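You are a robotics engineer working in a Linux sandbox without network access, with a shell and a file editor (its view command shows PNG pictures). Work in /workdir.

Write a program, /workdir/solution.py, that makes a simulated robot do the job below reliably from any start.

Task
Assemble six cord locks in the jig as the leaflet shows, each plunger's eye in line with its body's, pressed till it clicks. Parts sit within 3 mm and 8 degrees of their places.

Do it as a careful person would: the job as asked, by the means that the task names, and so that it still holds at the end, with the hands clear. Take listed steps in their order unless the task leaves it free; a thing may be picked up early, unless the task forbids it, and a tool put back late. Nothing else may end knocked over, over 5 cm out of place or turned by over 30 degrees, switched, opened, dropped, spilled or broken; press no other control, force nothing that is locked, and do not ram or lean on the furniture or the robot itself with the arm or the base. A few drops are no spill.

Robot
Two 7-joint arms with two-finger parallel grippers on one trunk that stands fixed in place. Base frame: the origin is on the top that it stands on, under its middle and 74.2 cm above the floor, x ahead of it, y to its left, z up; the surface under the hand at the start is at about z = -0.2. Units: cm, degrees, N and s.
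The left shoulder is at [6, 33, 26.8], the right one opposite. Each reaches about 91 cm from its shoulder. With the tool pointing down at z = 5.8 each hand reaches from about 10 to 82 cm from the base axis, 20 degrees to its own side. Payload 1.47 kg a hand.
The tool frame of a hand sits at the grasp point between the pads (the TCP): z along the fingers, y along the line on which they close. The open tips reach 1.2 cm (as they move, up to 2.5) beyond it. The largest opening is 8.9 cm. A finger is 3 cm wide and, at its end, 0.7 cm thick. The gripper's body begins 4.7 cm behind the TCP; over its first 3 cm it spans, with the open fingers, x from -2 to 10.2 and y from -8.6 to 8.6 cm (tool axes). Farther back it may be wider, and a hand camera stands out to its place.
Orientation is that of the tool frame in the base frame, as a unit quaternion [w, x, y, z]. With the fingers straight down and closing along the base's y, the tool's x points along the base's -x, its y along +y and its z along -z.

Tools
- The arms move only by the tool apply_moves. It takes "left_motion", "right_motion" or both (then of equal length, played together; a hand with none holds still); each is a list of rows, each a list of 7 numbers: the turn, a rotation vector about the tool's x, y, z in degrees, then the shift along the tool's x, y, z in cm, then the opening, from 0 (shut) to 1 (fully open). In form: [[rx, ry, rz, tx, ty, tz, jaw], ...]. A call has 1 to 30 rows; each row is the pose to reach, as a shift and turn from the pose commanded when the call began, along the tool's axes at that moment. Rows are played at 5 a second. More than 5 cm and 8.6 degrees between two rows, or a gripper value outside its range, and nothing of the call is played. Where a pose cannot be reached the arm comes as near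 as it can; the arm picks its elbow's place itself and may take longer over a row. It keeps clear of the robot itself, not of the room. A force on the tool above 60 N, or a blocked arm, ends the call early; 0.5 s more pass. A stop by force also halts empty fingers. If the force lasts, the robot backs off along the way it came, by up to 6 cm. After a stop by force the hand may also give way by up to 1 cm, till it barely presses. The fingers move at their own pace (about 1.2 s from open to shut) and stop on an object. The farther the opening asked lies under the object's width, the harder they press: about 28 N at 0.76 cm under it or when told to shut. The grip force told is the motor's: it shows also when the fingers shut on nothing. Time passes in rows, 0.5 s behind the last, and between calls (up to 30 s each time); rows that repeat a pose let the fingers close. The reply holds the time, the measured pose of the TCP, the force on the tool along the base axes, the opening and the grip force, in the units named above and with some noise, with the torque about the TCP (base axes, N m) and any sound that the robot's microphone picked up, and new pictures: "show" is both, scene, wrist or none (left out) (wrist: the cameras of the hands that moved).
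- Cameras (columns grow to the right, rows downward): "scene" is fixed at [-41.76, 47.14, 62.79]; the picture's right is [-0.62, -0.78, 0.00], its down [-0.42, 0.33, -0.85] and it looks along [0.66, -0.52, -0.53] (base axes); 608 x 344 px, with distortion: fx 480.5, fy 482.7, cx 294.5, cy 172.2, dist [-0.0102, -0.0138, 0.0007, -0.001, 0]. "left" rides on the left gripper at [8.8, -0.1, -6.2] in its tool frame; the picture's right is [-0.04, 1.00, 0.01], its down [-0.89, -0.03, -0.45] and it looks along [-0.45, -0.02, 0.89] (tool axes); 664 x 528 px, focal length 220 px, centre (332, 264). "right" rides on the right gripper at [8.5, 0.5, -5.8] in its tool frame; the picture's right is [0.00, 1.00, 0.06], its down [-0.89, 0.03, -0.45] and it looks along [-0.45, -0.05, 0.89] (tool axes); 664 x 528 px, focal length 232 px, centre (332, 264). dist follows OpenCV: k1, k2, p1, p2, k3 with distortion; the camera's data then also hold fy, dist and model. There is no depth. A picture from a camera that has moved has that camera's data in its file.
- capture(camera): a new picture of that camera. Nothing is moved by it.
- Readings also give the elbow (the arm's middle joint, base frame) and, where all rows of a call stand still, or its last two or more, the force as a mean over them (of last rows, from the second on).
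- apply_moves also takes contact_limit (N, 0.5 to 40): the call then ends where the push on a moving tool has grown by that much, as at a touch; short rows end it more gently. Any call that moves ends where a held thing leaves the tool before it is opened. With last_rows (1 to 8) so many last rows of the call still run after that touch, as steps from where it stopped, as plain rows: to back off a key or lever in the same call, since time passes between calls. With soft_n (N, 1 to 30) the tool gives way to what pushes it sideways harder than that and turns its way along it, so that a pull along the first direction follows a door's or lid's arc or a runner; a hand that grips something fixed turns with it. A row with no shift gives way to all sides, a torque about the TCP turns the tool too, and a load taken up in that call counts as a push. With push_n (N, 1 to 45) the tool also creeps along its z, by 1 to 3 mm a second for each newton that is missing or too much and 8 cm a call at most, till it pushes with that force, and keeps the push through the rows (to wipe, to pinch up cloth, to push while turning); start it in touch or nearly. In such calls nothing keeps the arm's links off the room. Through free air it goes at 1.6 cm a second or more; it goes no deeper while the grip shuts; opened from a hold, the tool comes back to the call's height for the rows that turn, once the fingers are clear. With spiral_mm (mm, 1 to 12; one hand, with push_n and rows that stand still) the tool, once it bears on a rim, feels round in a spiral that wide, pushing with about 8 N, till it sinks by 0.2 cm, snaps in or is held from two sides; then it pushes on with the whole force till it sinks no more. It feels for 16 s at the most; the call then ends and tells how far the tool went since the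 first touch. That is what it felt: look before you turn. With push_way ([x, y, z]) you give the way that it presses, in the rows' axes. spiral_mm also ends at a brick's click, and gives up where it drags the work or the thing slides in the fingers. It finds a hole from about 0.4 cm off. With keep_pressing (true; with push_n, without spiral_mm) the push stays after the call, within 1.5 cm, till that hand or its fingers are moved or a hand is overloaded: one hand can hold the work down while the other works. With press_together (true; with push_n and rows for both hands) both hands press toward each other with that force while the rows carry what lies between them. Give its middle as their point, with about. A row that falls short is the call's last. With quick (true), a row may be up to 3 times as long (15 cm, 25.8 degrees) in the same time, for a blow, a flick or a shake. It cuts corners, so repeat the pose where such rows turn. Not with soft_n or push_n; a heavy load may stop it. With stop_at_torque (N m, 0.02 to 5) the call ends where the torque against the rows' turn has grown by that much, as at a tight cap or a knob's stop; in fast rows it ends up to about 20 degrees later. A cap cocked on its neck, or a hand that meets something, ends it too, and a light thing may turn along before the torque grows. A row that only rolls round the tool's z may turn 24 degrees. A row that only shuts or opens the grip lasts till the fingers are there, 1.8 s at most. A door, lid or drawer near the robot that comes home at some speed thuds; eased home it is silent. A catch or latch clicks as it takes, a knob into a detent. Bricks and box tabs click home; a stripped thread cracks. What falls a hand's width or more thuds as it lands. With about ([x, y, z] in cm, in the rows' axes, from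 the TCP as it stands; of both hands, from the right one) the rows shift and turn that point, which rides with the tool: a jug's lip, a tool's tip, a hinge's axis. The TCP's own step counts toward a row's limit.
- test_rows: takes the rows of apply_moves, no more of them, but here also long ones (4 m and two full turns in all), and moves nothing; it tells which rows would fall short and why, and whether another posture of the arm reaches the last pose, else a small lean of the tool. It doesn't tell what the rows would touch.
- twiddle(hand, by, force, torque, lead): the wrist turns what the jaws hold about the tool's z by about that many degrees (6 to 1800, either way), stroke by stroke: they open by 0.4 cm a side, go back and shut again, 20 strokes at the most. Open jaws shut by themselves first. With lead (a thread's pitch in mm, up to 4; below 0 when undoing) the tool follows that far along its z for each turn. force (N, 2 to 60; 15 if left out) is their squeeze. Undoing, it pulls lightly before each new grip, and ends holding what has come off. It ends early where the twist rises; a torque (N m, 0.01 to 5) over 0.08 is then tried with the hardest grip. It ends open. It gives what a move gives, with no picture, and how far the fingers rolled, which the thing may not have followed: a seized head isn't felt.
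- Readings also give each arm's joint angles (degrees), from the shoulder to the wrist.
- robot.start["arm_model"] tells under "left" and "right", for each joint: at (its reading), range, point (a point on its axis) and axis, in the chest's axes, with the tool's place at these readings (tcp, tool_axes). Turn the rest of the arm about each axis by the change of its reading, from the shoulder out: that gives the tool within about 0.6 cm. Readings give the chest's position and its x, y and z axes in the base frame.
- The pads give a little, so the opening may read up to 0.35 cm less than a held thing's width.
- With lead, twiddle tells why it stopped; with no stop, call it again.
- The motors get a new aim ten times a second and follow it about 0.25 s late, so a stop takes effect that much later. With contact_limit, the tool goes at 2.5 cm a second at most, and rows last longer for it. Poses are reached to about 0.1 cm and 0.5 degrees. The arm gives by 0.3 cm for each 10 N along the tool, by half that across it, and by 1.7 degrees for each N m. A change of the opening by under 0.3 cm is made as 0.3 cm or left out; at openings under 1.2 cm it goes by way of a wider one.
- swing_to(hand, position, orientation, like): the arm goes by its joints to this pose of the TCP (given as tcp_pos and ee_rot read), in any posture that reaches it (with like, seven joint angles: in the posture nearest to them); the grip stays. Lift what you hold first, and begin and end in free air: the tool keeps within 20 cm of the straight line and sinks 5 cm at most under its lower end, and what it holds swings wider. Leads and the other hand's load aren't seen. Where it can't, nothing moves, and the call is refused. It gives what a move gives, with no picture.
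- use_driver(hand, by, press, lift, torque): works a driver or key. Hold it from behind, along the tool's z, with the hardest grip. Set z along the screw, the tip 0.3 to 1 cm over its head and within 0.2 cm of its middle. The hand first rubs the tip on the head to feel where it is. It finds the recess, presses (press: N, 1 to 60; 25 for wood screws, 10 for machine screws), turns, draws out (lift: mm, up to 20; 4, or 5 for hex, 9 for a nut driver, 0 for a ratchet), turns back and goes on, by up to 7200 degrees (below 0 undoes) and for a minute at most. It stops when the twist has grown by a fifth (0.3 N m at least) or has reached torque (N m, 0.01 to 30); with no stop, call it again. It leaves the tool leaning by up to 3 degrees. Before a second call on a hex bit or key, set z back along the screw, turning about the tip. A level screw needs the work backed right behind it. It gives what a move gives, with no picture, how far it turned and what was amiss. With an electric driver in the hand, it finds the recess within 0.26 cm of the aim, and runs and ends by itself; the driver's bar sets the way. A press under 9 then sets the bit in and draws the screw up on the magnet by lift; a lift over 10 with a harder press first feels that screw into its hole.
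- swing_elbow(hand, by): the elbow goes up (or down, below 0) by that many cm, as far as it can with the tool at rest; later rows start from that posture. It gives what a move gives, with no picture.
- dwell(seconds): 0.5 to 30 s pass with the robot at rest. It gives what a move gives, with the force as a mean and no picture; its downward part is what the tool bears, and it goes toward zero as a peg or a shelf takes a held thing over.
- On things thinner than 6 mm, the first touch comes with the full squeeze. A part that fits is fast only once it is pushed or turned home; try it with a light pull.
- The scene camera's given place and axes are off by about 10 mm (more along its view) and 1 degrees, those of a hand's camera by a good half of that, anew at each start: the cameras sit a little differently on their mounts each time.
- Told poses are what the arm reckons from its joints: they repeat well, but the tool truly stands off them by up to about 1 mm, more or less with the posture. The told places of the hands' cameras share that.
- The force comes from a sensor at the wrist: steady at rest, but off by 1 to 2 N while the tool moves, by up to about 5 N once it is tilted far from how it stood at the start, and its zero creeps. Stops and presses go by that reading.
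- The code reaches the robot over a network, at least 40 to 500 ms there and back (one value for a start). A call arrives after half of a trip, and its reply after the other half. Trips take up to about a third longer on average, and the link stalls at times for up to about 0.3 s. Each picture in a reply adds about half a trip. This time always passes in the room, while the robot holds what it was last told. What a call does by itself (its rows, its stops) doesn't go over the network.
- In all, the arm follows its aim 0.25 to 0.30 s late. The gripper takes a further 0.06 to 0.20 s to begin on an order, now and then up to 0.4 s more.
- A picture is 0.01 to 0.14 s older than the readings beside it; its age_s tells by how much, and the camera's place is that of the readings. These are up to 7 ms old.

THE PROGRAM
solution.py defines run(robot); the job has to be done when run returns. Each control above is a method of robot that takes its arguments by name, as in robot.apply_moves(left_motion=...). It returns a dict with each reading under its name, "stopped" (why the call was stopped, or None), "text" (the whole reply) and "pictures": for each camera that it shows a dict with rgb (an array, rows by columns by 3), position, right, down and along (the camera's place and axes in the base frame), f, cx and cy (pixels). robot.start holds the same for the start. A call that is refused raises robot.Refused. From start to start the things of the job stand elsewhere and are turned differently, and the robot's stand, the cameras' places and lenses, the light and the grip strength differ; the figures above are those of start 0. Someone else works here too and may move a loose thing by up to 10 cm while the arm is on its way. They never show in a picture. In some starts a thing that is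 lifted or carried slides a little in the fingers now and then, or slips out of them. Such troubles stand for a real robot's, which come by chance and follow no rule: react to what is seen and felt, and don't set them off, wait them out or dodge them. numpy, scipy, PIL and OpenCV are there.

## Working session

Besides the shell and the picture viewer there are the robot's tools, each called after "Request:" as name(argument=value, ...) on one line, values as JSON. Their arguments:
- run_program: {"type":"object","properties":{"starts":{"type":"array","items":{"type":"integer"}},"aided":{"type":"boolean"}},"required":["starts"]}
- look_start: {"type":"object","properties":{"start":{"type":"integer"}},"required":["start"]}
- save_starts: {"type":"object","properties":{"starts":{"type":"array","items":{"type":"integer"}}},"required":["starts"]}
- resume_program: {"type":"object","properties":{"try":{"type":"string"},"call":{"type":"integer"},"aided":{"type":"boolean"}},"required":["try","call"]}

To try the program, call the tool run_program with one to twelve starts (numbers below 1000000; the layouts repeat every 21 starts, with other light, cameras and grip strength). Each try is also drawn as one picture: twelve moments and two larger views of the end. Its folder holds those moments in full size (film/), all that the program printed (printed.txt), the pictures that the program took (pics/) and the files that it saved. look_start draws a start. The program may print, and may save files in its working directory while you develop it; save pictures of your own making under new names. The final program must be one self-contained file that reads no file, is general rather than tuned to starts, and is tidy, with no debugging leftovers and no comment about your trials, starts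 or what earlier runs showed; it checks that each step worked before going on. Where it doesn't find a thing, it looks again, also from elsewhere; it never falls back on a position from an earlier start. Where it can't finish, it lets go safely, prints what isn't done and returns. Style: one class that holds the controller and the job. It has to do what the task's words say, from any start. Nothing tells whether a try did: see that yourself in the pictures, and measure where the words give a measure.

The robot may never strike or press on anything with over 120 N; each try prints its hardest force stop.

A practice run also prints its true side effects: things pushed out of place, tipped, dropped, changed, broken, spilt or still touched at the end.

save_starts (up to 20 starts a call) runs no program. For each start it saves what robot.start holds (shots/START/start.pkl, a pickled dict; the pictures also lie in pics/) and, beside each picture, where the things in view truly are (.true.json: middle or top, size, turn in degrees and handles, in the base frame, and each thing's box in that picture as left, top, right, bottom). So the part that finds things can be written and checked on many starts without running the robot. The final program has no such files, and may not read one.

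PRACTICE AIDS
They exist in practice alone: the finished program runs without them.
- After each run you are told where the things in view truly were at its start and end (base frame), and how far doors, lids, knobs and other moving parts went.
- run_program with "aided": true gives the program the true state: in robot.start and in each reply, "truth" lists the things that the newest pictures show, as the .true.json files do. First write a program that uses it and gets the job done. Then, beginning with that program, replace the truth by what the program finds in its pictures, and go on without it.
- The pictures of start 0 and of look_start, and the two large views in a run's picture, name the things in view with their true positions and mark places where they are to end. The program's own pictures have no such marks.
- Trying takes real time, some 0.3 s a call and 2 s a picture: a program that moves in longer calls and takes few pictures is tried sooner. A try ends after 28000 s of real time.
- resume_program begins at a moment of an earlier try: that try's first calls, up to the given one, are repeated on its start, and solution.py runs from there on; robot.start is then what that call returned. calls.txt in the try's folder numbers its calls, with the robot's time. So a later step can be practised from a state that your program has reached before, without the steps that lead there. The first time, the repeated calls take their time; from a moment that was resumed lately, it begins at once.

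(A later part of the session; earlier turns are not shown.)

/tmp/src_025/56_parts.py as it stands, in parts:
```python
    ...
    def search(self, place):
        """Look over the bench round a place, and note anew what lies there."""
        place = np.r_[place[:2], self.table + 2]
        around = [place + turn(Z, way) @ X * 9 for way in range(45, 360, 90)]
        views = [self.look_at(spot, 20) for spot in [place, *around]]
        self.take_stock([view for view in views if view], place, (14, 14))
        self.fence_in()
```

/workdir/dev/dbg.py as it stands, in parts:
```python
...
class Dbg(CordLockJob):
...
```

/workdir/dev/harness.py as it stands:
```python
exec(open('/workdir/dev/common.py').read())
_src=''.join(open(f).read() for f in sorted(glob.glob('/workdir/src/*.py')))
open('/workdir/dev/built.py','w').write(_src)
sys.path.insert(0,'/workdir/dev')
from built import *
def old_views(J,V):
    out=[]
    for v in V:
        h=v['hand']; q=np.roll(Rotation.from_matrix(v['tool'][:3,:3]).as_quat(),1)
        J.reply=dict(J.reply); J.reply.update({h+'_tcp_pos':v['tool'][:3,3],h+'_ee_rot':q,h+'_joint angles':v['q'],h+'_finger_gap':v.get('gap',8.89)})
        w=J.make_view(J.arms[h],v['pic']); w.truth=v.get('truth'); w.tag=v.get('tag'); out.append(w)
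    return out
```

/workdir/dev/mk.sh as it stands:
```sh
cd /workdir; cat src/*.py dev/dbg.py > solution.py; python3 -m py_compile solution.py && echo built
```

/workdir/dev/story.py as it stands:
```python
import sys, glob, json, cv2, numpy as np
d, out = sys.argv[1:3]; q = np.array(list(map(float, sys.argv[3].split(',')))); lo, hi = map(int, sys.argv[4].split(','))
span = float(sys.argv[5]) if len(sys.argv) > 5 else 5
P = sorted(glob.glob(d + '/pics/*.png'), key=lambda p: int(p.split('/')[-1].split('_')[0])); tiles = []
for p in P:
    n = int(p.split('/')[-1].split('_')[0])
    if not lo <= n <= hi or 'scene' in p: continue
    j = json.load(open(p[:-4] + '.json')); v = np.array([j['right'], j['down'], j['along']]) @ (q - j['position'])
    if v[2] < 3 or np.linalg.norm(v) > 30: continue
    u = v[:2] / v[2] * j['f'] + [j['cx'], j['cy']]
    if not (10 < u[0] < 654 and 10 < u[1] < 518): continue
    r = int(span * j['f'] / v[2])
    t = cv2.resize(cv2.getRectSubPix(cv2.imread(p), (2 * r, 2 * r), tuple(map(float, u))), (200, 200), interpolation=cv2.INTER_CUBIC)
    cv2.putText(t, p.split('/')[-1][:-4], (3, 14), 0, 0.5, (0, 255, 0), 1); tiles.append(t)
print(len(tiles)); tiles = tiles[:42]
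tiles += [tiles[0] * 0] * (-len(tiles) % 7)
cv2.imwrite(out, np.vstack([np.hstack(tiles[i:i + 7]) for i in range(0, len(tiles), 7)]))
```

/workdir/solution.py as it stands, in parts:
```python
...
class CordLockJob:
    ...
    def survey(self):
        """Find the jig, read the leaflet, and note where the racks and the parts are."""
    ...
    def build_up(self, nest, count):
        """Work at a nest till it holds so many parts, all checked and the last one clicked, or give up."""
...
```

View /workdir/pics/v49a.png

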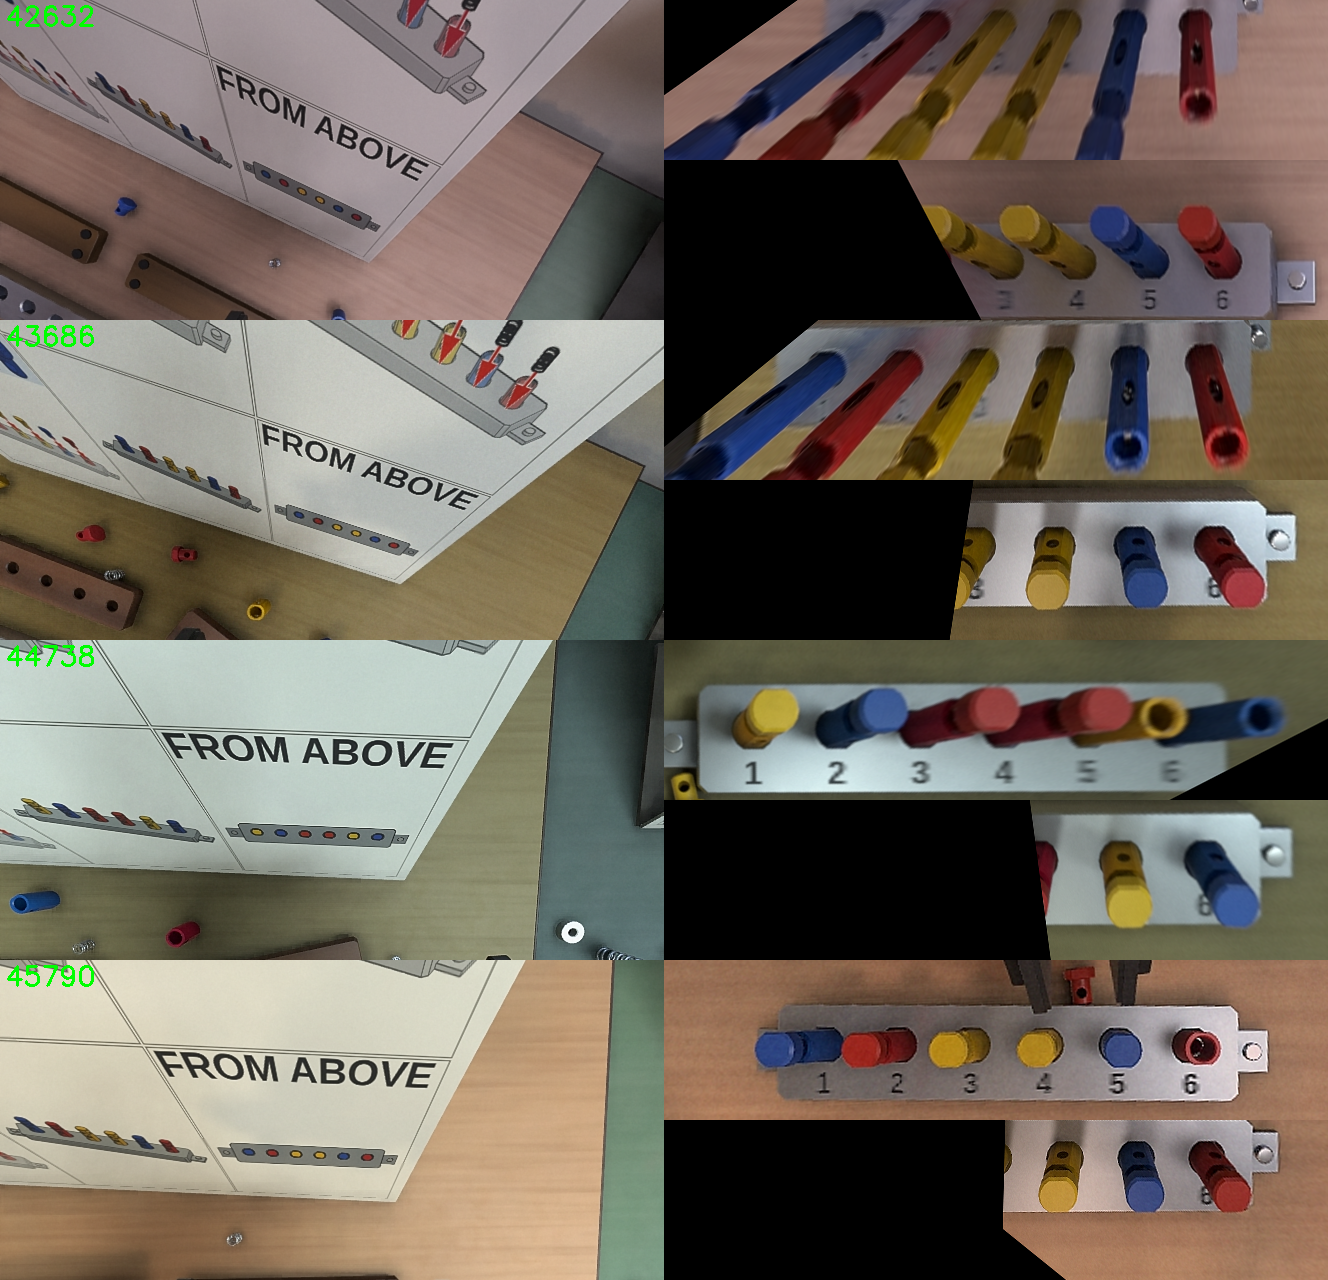

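View /workdir/pics/v49b.png

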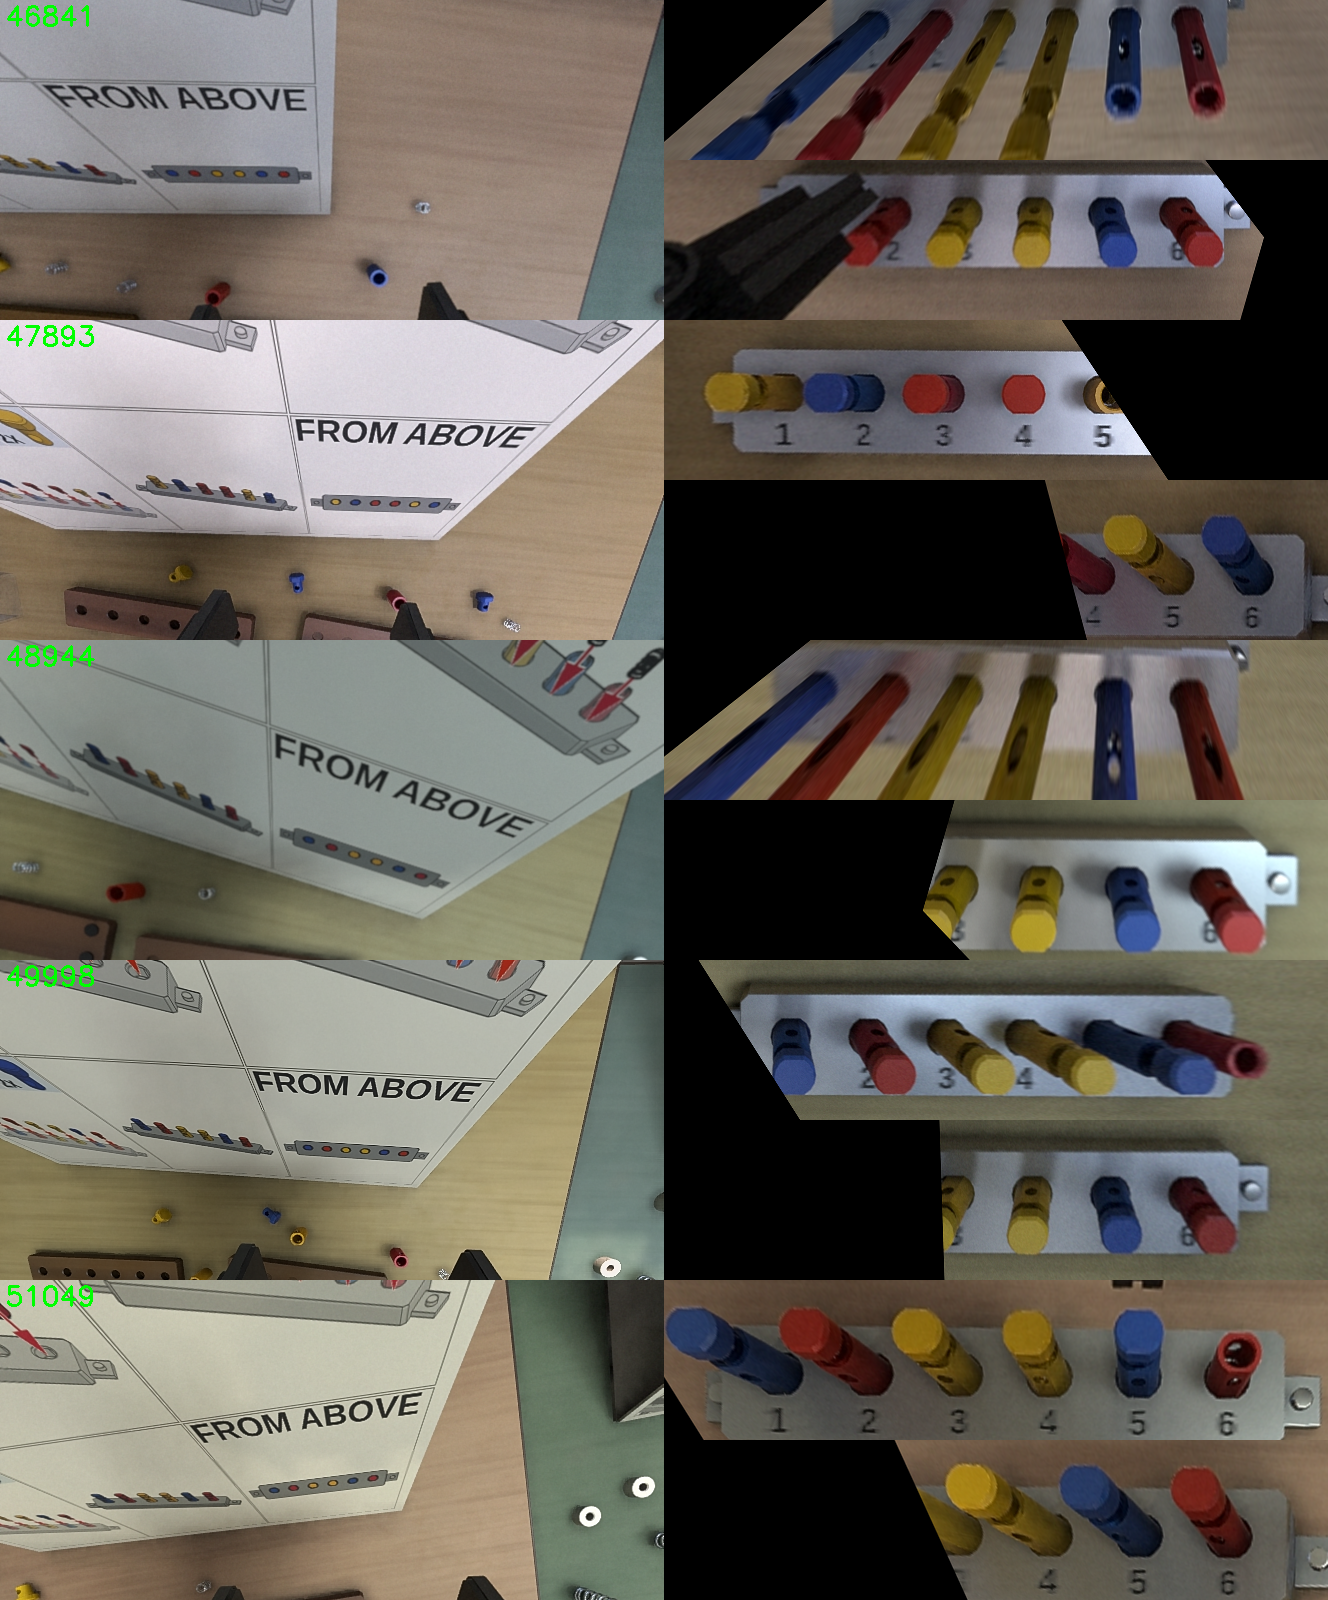

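View /workdir/pics/story.png

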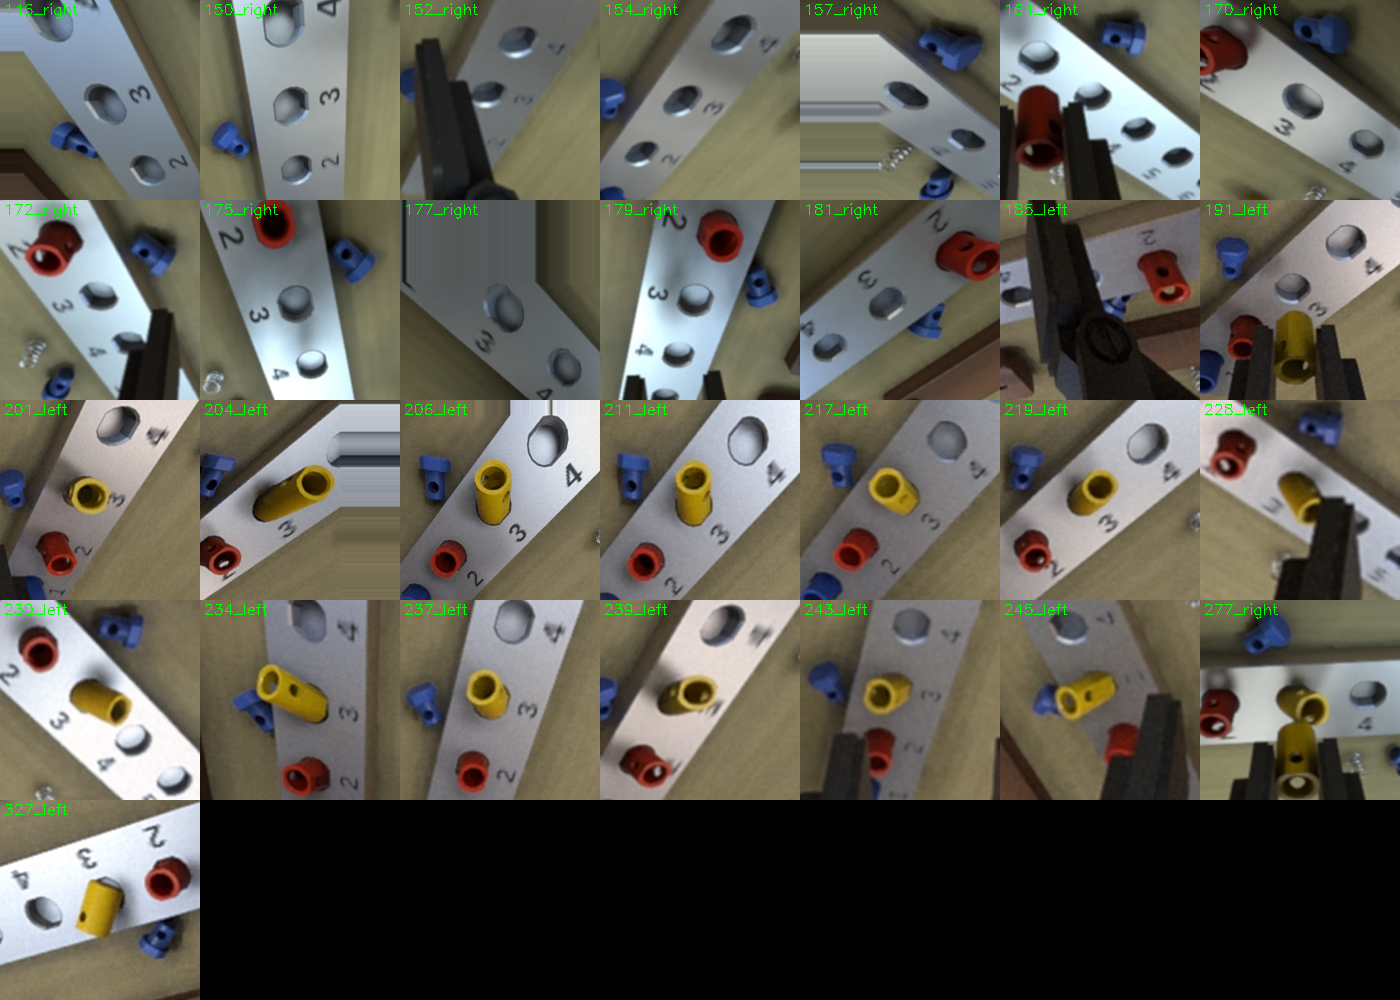

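```bash
cd /workdir && python3 dev/story.py runs/049_start48944 pics/story.png 32.3,-16.7,2.5 327,520; python3 - <<'EOF'
import cv2,numpy as np
d='/workdir/runs/049_start48944/pics/'
import glob
ims=[cv2.imread(glob.glob(d+f'{n}_*.png')[0]) for n in (185,191)]
cv2.imwrite('/workdir/pics/two.png',np.hstack([cv2.resize(i[150:480,170:500],None,fx=2,fy=2,interpolation=cv2.INTER_CUBIC) for i in ims]))
EOF
sed -n 170,200p runs/049_start48944/calls.txt; cat dev/res.py | head -30; cat dev/x4.py
```

```text
28
170 403.5 s apply_moves
171 405.1 s apply_moves
172 406.0 s apply_moves
173 407.8 s apply_moves
174 409.3 s apply_moves
175 410.4 s apply_moves
176 411.2 s apply_moves
177 412.9 s apply_moves
178 413.8 s apply_moves
179 416.3 s apply_moves
180 417.9 s apply_moves
181 419.5 s apply_moves
182 420.4 s apply_moves
183 423.0 s apply_moves
184 424.6 s apply_moves
185 433.5 s apply_moves
186 434.4 s apply_moves
187 436.2 s apply_moves
188 437.1 s apply_moves
189 439.7 s apply_moves
190 440.6 s apply_moves
191 443.0 s apply_moves
192 444.7 s apply_moves
193 446.5 s apply_moves
194 447.4 s apply_moves
195 449.6 s apply_moves
196 450.5 s apply_moves
197 453.9 s apply_moves
198 454.8 s apply_moves
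199 456.6 s apply_moves
200 457.5 s apply_moves
# usage: python3 dev/res.py RUN CALL test.py : builds solution.py with the state of that run and test(J) as the job
exec(open('/workdir/dev/data.py').read())
import base64
J,K,S=from_run(sys.argv[1]); call=int(sys.argv[2])
k=[k for k in K if k.call<=call][-1] if K[0].call<=call else K[0]
parts=k.parts+[Record(kind=k.kind,colour=k.colour,pose=k.pose,nest=None)]*(k.tag!='bore')
st=dict(table=J.table,scale=J.scale,jig=J.jig,leaflet=J.leaflet,racks=J.racks,extent=J.extent,fences=J.fences,parts=parts,last_seen=J.jig.pose[:3,3],
  nests=[Record(number=n.number,colour=n.colour,parts=[],checked=0,clicked=False,yaws={'body':0},seat=n.seat) for n in J.nests])
for n in st['nests']:
    for kind in ('body','spring','plunger'):
        c=[p for p in parts if p.kind==kind and J.distance(p,J.nest_pose(n)[:3,3])<.5]
        if not c: break
        c[0].nest=n; c[0].turns=0; n.parts.append(c[0]); n.checked+=1
blob=base64.b64encode(pickle.dumps((st,{h:(a.errors,a.mount) for h,a in J.arms.items()}))).decode()
src=''.join(open(f).read() for f in sorted(glob.glob('/workdir/src/*.py')))+open('/workdir/dev/dbg.py').read()+open(sys.argv[3]).read()+f'''
import base64
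def _assemble(J):
    st,arms=pickle.loads(base64.b64decode("{blob}")); J.__dict__.update(st)
    for h,a in J.arms.items(): a.errors,a.mount=arms[h]
    test(J)
Dbg.assemble=_assemble
_run=run
def run(robot):
    robot.start['pictures']={{h:robot.capture(camera=h)['pictures'][h] for h in HANDS}}
    _run(robot)
'''
open('/workdir/solution.py','w').write(src); print('built')

_insert = Dbg.insert
def insert(J, part, plan, nest):
    if not hasattr(J, 'drops'):
        J.rng = np.random.default_rng(int(J.scale * 1e3))
        J.drops = {(k, int(J.rng.integers(1, 7))) for k in ('body', 'spring', 'spring', 'plunger')}
    if (part.kind, nest.number) in J.drops:
        J.drops.remove((part.kind, nest.number)); arm = plan.arm
        off = J.rng.uniform(.8, 2.6) * turn(Z, J.rng.uniform(0, 360)) @ X
        J.hover(arm, pose_of(off) @ plan.goal @ np.linalg.inv(arm.load.pose))
        w, g, arm.load, J.last_seen = arm.load.width, arm.gap, None, arm.aim[:3, 3]
        J.set_gap(arm, w + .6); J.set_gap(arm, g)
        raise RuntimeError('INJECTED drop of ' + part.kind)
    return _insert(J, part, plan, nest)
Dbg.insert = insert
```

View /workdir/pics/story.png

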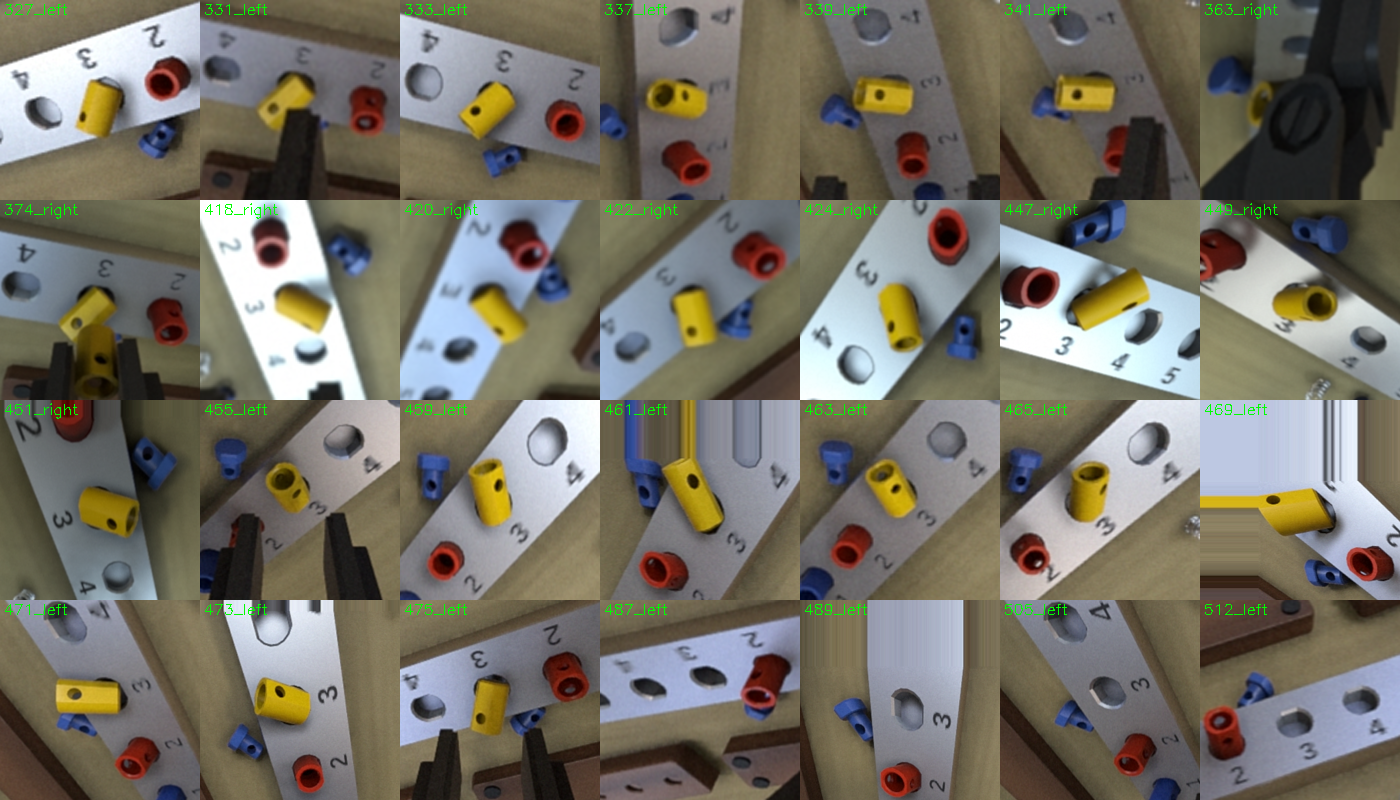

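View /workdir/pics/two.png

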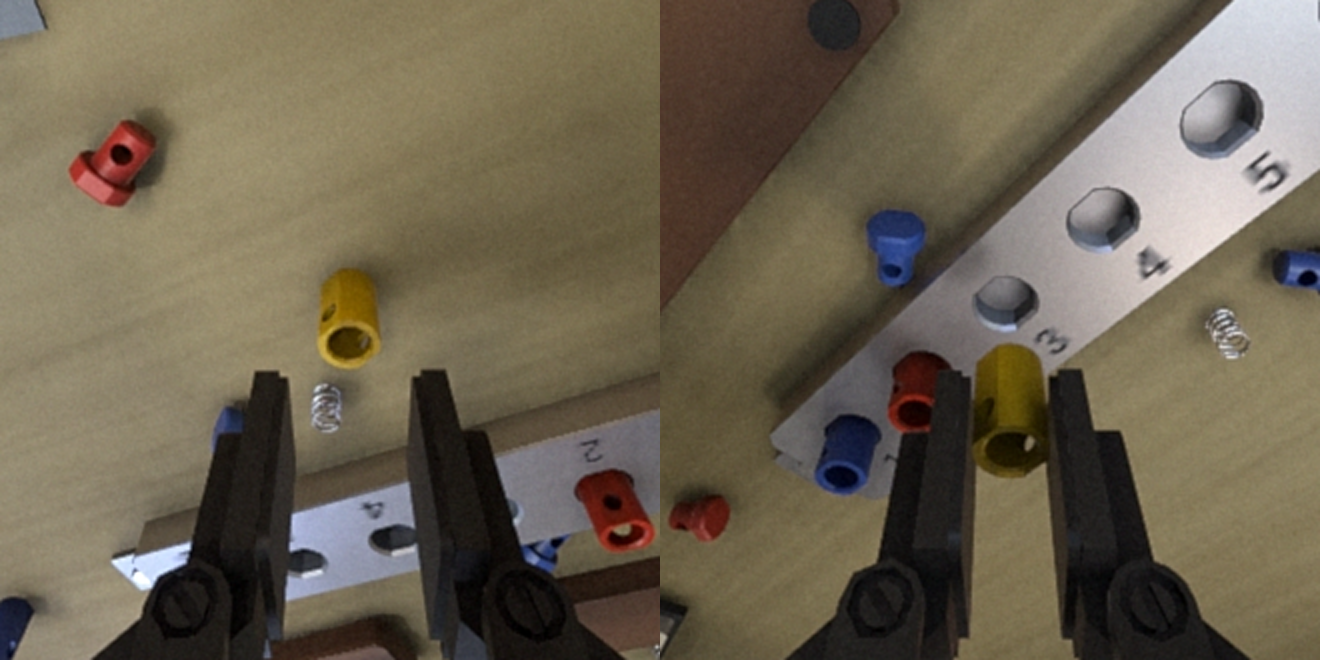

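```bash
cd /workdir && sh dev/mk.sh && cat >> solution.py <<'EOF'

def assemble(J):
    J.survey()
    for nest in J.nests[:4]:
        J.build_up(nest, 1)
Dbg.assemble = assemble
EOF
cat dev/data.py; grep -n "self.note" src/*.py | cut -c1-200
```

```text
built
exec(open('/workdir/dev/meas.py').read())
def load(s,path=None):
    path=path or sorted(glob.glob(f'/workdir/runs/02[012]_start{s}/J.pkl'))[-1]
    d,L,log=pickle.load(open(path,'rb'))
    J=CordLockJob(d['robot']); d.pop('trunk'); J.__dict__.update(d)
    for v in J.views: J.locate_view(v)
    J.leaflet.width=90; J.leaflet.height=30
    T={}
    for v in J.views:
        for t in getattr(v,'truth',None) or []:
            T[(t['name'],tuple(np.round(t['centre'],0)))]=t
    for t in J.robot.start.get('truth',[]): T.setdefault((t['name'],tuple(np.round(t['centre'],0))),t)
    out=[]
    for t in T.values():
        if not any(u['name']==t['name'] and np.linalg.norm(np.subtract(u['centre'],t['centre']))<0.4 for u in out): out.append(t)
    J.truth=out
    return J,L
def ready(s):
    J,L=load(s); f=f'/workdir/dev/cache/r{s}.pkl'
    if not os.path.exists(f):
        J.order=J.read_leaflet(); J.find_racks(); pickle.dump((J.order,J.leaflet,J.racks),open(f,'wb'))
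    J.order,J.leaflet,J.racks=pickle.load(open(f,'rb'))
    return J
def each(f,items=range(21)):
    import multiprocessing as mp
    cv2.setNumThreads(1)
    return mp.Pool(2).map(f,items,1)
KINDS={'cord lock body':'body','small spring':'spring','loose plunger':'plunger'}
def crop(J,v,p,r=1.9,n=130,txt=''):
    c=J.project(v,p); half=r*v.f/((p-v.pose[:3,3])@v.pose[:3,2])
    x,y=np.meshgrid(*[np.linspace(-half,half,n)]*2)
    im=(255*np.clip(cv2.remap(v.rgb,np.float32(x+c[0]),np.float32(y+c[1]),cv2.INTER_CUBIC)/240,0,1)**.8).astype('u1')
    cv2.putText(im,f'{txt} {np.linalg.norm(p-v.pose[:3,3]):.0f}',(2,10),0,.35,(0,255,0)); return im
def stocked(s):
    J=ready(s); f=f'/workdir/dev/cache/stock{s}.pkl'
    for a in J.arms.values(): a.strains={}; a.gap=2.6
    for a in J.arms.values(): a.limits[5,0]=2
    J.nests=[Record(number=i+1,colour=c,seat=pose_of((NESTS[i]-NEST_DEPTH*Z)*J.scale),parts=[]) for i,c in enumerate(J.order)]
    if not os.path.exists(f):
        J.take_stock(J.views,J.bench()); pickle.dump(J.parts,open(f,'wb'))
    J.parts=pickle.load(open(f,'rb')); J.fence_in()
    return J
def from_run(name):
    d,K,S=pickle.load(open(f'/workdir/runs/{name}/J.pkl','rb'))
    J=CordLockJob(d['robot']); lim={h:a.limits for h,a in J.arms.items()}; d.pop('trunk'); d.pop('feet'); J.__dict__.update(d)
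    for h,a in J.arms.items(): a.limits=lim[h]; a.strains={}; a.load=None
    for k in K: k.view.arm=J.arms[k.view.arm]
    for v in J.views+[k.view for k in K]: J.locate_view(v)
    return J,K,S
src/70_handle.py:45:        self.note('hover', part, last, quality=quality, moved=moved)
src/70_handle.py:70:        self.note('over', part, view)
src/70_handle.py:78:            self.note('lower', part, None, x=x, y=y, short=short - past, depth=depth, force=self.reply[arm.hand + '_ft_force'], stop=bool(self.reply['stopped']))
src/70_handle.py:95:        self.note('exam', part, views, quality=quality)
src/70_handle.py:144:        self.note('bore', Record(kind='body', colour=nest.colour, pose=foot), view, tint=tint, head=head, coil=coil)
src/70_handle.py:160:            self.note('press', nest.parts[-1], None, force=self.reply[arm.hand + '_ft_force'], at=self.tool_pose(arm)[:3, 3] - pose[:3, 3], heard=self.reply.get("heard"))
src/80_job.py:58:        self.note('inspect', seen, views, quality=seen.quality, spot=len(spots))
src/80_job.py:81:        self.note('plan' if plan.nest else 'aside', part, None, plan=plan)
src/80_job.py:167:            self.note('mishap', mishap)
```

Request:
run_program(starts=[48944], aided=true)

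```text
start 48944: the program ran to its end; ended at 785 s after 340 calls; force stops 0; side effects: none; picture: runs/050_start48944/film.png
truly, at the start (base frame, cm): cord lock body middle [38.1, -38.8, 1.2], turned -1.0 degrees; small spring middle [43.7, -43.2, 0.6], turned -177.0 degrees; cord lock body middle [48.1, -18.1, 1.2], turned 129.0 degrees; small spring middle [27.1, -21.8, 0.6], turned 74.0 degrees; cord lock body middle [29.0, -50.3, 1.2], turned 104.0 degrees; small spring middle [51.1, -24.2, 0.6], turned -92.0 degrees; cord lock body middle [22.9, -20.4, 1.2], turned 127.0 degrees; small spring middle [45.8, -9.0, 0.6], turned -25.0 degrees; cord lock body middle [34.2, -38.7, 1.2], turned 2.0 degrees; small spring middle [43.3, -46.8, 0.6], turned 141.0 degrees; cord lock body middle [41.2, -54.3, 1.2], turned -31.0 degrees; small spring middle [22.8, -34.7, 0.6], turned 0.0 degrees; loose plunger middle [27.9, -24.9, 0.6], turned -36.0 degrees; loose plunger middle [29.3, 0.1, 0.6], turned -22.0 degrees; loose plunger middle [47.4, 2.9, 0.6], turned -51.0 degrees; loose plunger middle [42.3, -2.8, 0.6], turned 140.0 degrees
truly, at the end (base frame, cm): cord lock body middle [38.1, -38.8, 1.2], turned -1.0 degrees; small spring middle [43.7, -43.2, 0.6], turned -177.0 degrees; cord lock body middle [31.3, -13.0, 1.8], turned 105.0 degrees; small spring middle [27.1, -21.8, 0.6], turned 74.0 degrees; cord lock body middle [33.2, -20.4, 1.8], turned 104.0 degrees; small spring middle [51.1, -24.2, 0.6], turned -92.0 degrees; cord lock body middle [32.3, -16.7, 1.8], turned -76.0 degrees; cord lock body middle [30.4, -9.3, 1.8], turned 105.0 degrees; small spring middle [43.3, -46.8, 0.6], turned 141.0 degrees; cord lock body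 middle [41.2, -54.3, 1.2], turned -31.0 degrees; small spring middle [22.8, -34.7, 0.6], turned 0.0 degrees; loose plunger middle [27.9, -24.9, 0.6], turned -36.0 degrees; loose plunger middle [29.3, 0.1, 0.6], turned -22.0 degrees; loose plunger middle [47.4, 2.9, 0.6], turned -51.0 degrees; loose plunger middle [42.3, -2.8, 0.6], turned 140.0 degrees; loose plunger middle [35.2, -14.6, 0.6], turned 50.0 degrees
cpu 142 clicked 0 refused 0 / 27 mishaps 2
```

```bash
cd /workdir && cp dev/final_v3.py solution.py; cut -c1-230 runs/050_start48944/log.txt; cat dev/meas.py | head -30
```

```text
#100 258s inspect blue body [ 34.3 -38.7   1.1] err [ 0.06 -0.01 -0.06] tilt 0/0 dyaw -0.3 jigyaw 77.5 quality=0.46 spot=1.0
#100 258s plan blue body [ 34.3 -38.7   1.1] right cost 0.4 lean 0/0 camz 0.0 open 0.9 load [0.   0.   4.16] goal [30.4  -9.28  0.45] 
#102 264s hover blue body [ 34.3 -38.7   1.1] err [ 0.06 -0.01 -0.06] tilt 0/0 dyaw -0.3 jigyaw 77.5 quality=0.62 moved=0.05
#108 275s over blue body [30.4 -9.2  5.3]  
#110 281s lower blue body [30.4 -9.2  5.3]  x=0.0 y=0.0 short=-0.07 depth=0.9 force=[ 0.3  0.3 -0.3] stop=False
#119 300s exam blue body [30.4 -9.3  1.8]  quality=0.62
#125 311s inspect red body [ 48.2 -18.1   1.1]  quality=0.46 spot=1.0
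#125 311s plan red body [ 48.2 -18.1   1.1] right cost 0.2 lean 0/0 camz 0.0 open 0.9 load [0.   0.   4.16] goal [ 31.36 -12.97   0.45] 
#127 318s hover red body [ 48.2 -18.1   1.1] err [ 0.08  0.01 -0.06] tilt 0/0 dyaw 0.3 jigyaw 24.5 quality=0.67 moved=0.04
#133 330s over red body [ 31.4 -12.9   5.3] err [ 0.   -0.   -0.09] tilt 0/0 dyaw -0.4 jigyaw 0.5 
#135 335s lower red body [ 31.4 -12.9   5.3]  x=0.0 y=0.0 short=0.61 depth=0.9 force=[ 0.   0.  -0.6] stop=True
#138 340s lower red body [ 31.4 -12.9   5.3]  x=0.13 y=0.0 short=-0.04 depth=0.9 force=[1.2 2.6 0.6] stop=False
#146 351s exam red body [ 31.4 -13.    1.7] err [ 0.06  0.01 -0.06] tilt 2/0 dyaw -0.2 jigyaw 0.5 quality=0.58
#152 362s inspect yellow body [ 22.9 -20.4   1.1] err [-0.02 -0.02 -0.06] tilt 0/0 dyaw -0.4 jigyaw 22.5 quality=0.5 spot=1.0
#152 362s plan yellow body [ 22.9 -20.4   1.1] left cost 0.3 lean 0/0 camz 0.0 open 0.9 load [ 0.   -0.    4.16] goal [ 32.31 -16.67   0.45] 
#155 371s hover yellow body [ 22.9 -20.4   1.1] err [-0.02 -0.02 -0.06] tilt 0/0 dyaw -0.4 jigyaw 22.5 quality=0.67 moved=0.14
#160 !! apply_moves stopped in row 13 (left hand): the held thing left the tool; the commanded pose is now the measured one None
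Mishap: the part slipped out of the fingers
#160 at go_on_with>fit_part>insert>hover>travel>play>arrived>arrived
#184 440s inspect yellow body [ 29.  -50.3   1.1] err [-0.02 -0.03 -0.06] tilt 0/0 dyaw -0.1 jigyaw -0.5 quality=0.53 spot=1.0
#184 440s plan yellow body [ 29.  -50.3   1.1] right cost 0.4 lean 0/0 camz 0.0 open 0.9 load [0.   0.   4.16] goal [ 32.31 -16.67   0.45] 
#186 449s hover yellow body [ 29.  -50.3   1.1] err [-0.02 -0.03 -0.06] tilt 0/0 dyaw -0.1 jigyaw -0.5 quality=0.66 moved=0.03
#192 460s over yellow body [ 32.3 -16.6   5.2]  
#194 465s lower yellow body [ 32.3 -16.6   5.2]  x=0.0 y=0.0 short=0.67 depth=0.9 force=[ 0.1 -0.1 -0.4] stop=True
#197 470s lower yellow body [ 32.3 -16.6   5.2]  x=0.13 y=0.0 short=0.61 depth=0.9 force=[ 0.  -0.4 -0.2] stop=True
#200 474s lower yellow body [ 32.3 -16.6   5.2]  x=-0.13 y=0.0 short=0.77 depth=0.9 force=[-0.3 -0.3  0. ] stop=True
#203 480s lower yellow body [ 32.3 -16.6   5.2]  x=0.0 y=0.13 short=0.55 depth=0.9 force=[ 0.1 -0.2 -0.9] stop=True
#206 485s lower yellow body [ 32.3 -16.6   5.2]  x=0.0 y=-0.13 short=0.72 depth=0.9 force=[ 0.  -0.2 -0.1] stop=True
#209 490s lower yellow body [ 32.3 -16.6   5.2]  x=0.27 y=0.0 short=0.63 depth=0.9 force=[ 2.  -1.8  0.6] stop=True
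#212 495s lower yellow body [ 32.3 -16.6   5.2]  x=-0.27 y=0.0 short=0.78 depth=0.9 force=[ 0.   0.  -0.2] stop=True
#215 500s lower yellow body [ 32.3 -16.6   5.2]  x=0.0 y=0.0 short=0.63 depth=0.9 force=[-0.3 -0.2 -0.5] stop=True
#218 505s lower yellow body [ 32.3 -16.6   5.2]  x=0.0 y=0.0 short=0.59 depth=0.9 force=[ 0.   0.  -0.2] stop=True
Mishap: the body would not go in
#219 at go_on_with>fit_part>insert
#287 667s inspect yellow body [ 27.4 -18.5   1.1] err [-0.   -0.01 -0.06] tilt 0/0 dyaw 0.2 jigyaw -77.5 quality=0.52 spot=1.0
#287 667s plan yellow body [ 27.4 -18.5   1.1] left cost 0.3 lean 0/0 camz 0.0 open 0.9 load [-0.    0.    4.15] goal [ 32.31 -16.67   0.45] 
#292 679s hover yellow body [ 27.4 -18.5   1.1] err [-0.   -0.01 -0.06] tilt 0/0 dyaw 0.2 jigyaw -77.5 quality=0.63 moved=0.06
#298 691s over yellow body [ 32.3 -16.7   5.3] err [ 0.02  0.01 -0.02] tilt 0/0 dyaw 0.4 jigyaw -0.5 
#300 696s lower yellow body [ 32.3 -16.7   5.3]  x=0.0 y=0.0 short=-0.03 depth=0.9 force=[-0.4  0.4  2. ] stop=False
#308 707s exam yellow body [ 32.3 -16.7   1.7] err [-0.01  0.03 -0.07] tilt 1/0 dyaw -0.9 jigyaw -0.5 quality=0.66
#319 743s inspect yellow body [ 29.  -50.3   1.1] err [ 0.02 -0.   -0.06] tilt 0/0 dyaw 0.3 jigyaw -1.5 quality=0.52 spot=1.0
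#319 743s plan yellow body [ 29.  -50.3   1.1] right cost 0.4 lean 0/0 camz 0.0 open 0.9 load [0.   0.   4.16] goal [ 33.26 -20.37   0.45] 
#321 752s hover yellow body [ 29.  -50.3   1.1] err [ 0.02 -0.   -0.06] tilt 0/0 dyaw 0.3 jigyaw -1.5 quality=0.55 moved=0.02
#327 764s over yellow body [ 33.2 -20.4   5.3] err [ 0.01  0.02 -0.04] tilt 0/0 dyaw 0.4 jigyaw -0.5 
#329 768s lower yellow body [ 33.2 -20.4   5.3]  x=0.0 y=0.0 short=0.62 depth=0.9 force=[-0.2 -0.1 -1.3] stop=True
#332 774s lower yellow body [ 33.2 -20.4   5.3]  x=0.13 y=0.0 short=-0.03 depth=0.9 force=[-0.1 -0.4  1.1] stop=False
#340 785s exam yellow body [ 33.3 -20.4   1.7] err [ 0.06 -0.01 -0.07] tilt 1/0 dyaw 0.4 jigyaw -0.5 quality=0.66
exec(open('/workdir/dev/harness.py').read())
def overlay(J,v,shape,pose,scale,half=30,zoom=6,gain=1.3,edges=False):
    c=J.project(v,placed(pose,shape.points*scale).mean(0))
    x,y=np.meshgrid(*[np.arange(-half,half,1/zoom)]*2)
    im=np.clip(cv2.remap(v.rgb,np.float32(x+c[0]),np.float32(y+c[1]),cv2.INTER_CUBIC)*gain,0,255).astype('u1')
    p,_=visible_edges(shape,(v.pose[:3,3]-pose[:3,3])@pose[:3,:3]/scale)
    for q in (J.project(v,placed(pose,p*scale))-c+half)*zoom: cv2.circle(im,tuple(np.int32(np.round(np.clip(q,-1e4,1e4)))),1,(0,255,0),-1)
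    return im
def free_fit(J,maker,params,poses,viewsets,scale=1.,iters=(3,2,2,1.5,1.5),spread=(1,1,0,0,0,10,0),name=''):
    """alternate pose fits and shape-parameter fits"""
    params=np.array(params,float)
    for reach in iters:
        sh=maker(*params)
        poses=[J.fit(sh,p,scale,vs,spread,(reach,))[0] for p,vs in zip(poses,viewsets)]
        A=[];b=[];w=[]
        shs=[maker(*(params+d)) for d in 1e-3*np.eye(len(params))]
        for p,vs in zip(poses,viewsets):
            for v in vs:
                e=J.find_edges(v,sh,p,scale,reach)
                if not len(e.points): continue
                eye=(v.pose[:3,3]-p[:3,3])@p[:3,:3]/scale
                f=lambda P: np.sum((J.project(v,placed(p,P*scale))-e.pixels)*e.normals,1)
                m=f(e.points); cols=[]
                for s2 in shs:
                    P2,_=visible_edges(s2,eye); d=np.linalg.norm(e.points[:,None]-P2,axis=2); k=d.argmin(1)
                    cols.append(np.where(d.min(1)<0.01,(f(P2[k])-m)*1e3,0))
                A.append(np.transpose(cols)); b.append(m); w.append(e.contrast)
        A=np.concatenate(A);b=np.concatenate(b);w=np.concatenate(w)
        for _ in range(4):
            ww=np.sqrt(w/(0.25+b**2)); st=np.linalg.lstsq(np.r_[A*ww[:,None],np.eye(len(params))*5],np.r_[b*ww,0*params],rcond=None)[0]; params-=st; b=b-A@st
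```

```bash
cd /workdir && cat > dev/t65.py <<'EOF'
import glob,re,collections,numpy as np
seqs=collections.defaultdict(list)
for f in sorted(glob.glob('runs/0[345]*/log.txt')):
    cur=None
    for l in open(f):
        m=re.search(r' plan \w+ (\w+) .*\] (left|right) cost \S+ lean (\S+)',l)
        if m: cur=dict(run=f.split('/')[1],kind=m[1],arm=m[2],lean=m[3],t=[]); seqs[m[1]].append(cur)
        m=re.search(r' lower .* x=(\S+) y=(\S+) short=(\S+) depth=(\S+)',l)
        if m and cur: cur['t'].append(tuple(map(float,m.groups())))
for kind,S in seqs.items():
    S=[s for s in S if s['t'] and s['run']>='036']
    print(kind,len(S),sorted(collections.Counter((len(s['t']),s['t'][-1][2]<.45*s['t'][-1][3]) for s in S).items()))
    print('  accepted shorts',np.sort([s['t'][-1][2] for s in S if s['t'][-1][2]<.45*s['t'][-1][3]])[-15:])
    print('  rejected shorts',np.percentile([t[2] for s in S for t in s['t'] if t[2]>=.45*t[3]] or [0],[0,2,10,50,90,100]))
for s in seqs['body']:
    if s['run']>='036' and len(s['t'])>3: print(s['run'],s['arm'],s['lean'],[t[2] for t in s['t']])
EOF
python3 dev/t65.py
```

```text
body 168 [((1, True), 129), ((2, True), 23), ((3, True), 6), ((4, False), 1), ((4, True), 3), ((5, True), 5), ((9, False), 1)]
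  accepted shorts [0.02 0.02 0.02 0.02 0.03 0.03 0.03 0.03 0.03 0.03 0.03 0.03 0.05 0.06
 0.38]
  rejected shorts [0.52   0.5552 0.6    0.68   0.754  0.82  ]
spring 125 [((1, True), 122), ((3, True), 2), ((5, True), 1)]
  accepted shorts [0.04 0.04 0.05 0.05 0.05 0.05 0.05 0.06 0.06 0.06 0.06 0.07 0.08 0.08
 0.16]
  rejected shorts [0.23   0.2342 0.251  0.385  0.52   0.52  ]
plunger 124 [((1, True), 123), ((3, True), 1)]
  accepted shorts [0.25 0.25 0.25 0.25 0.25 0.25 0.25 0.25 0.26 0.26 0.26 0.27 0.28 0.28
 0.32]
  rejected shorts [0.92   0.9202 0.921  0.925  0.929  0.93  ]
039_start38 right 0/0 [0.64, 0.72, 0.71, 0.79]
043_start57 right 0/0 [0.62, 0.65, 0.64, 0.01]
044_start43 right 0/0 [0.68, 0.7, 0.78, -0.01]
044_start45 left 0/0 [0.62, 0.64, 0.59, -0.04]
044_start48 right 0/0 [0.73, 0.75, 0.63, 0.82, 0.01]
046_start15754 right 15/15 [0.59, 0.66, 0.7, 0.65, -0.03]
046_start15754 right 0/0 [0.68, 0.67, 0.74, 0.74, -0.01]
046_start15754 right 0/0 [0.61, 0.63, 0.68, 0.69, -0.03]
047_start15754 right 0/0 [0.56, 0.52, 0.64, 0.65, -0.07]
050_start48944 right 0/0 [0.67, 0.61, 0.77, 0.55, 0.72, 0.63, 0.78, 0.63, 0.59]
```

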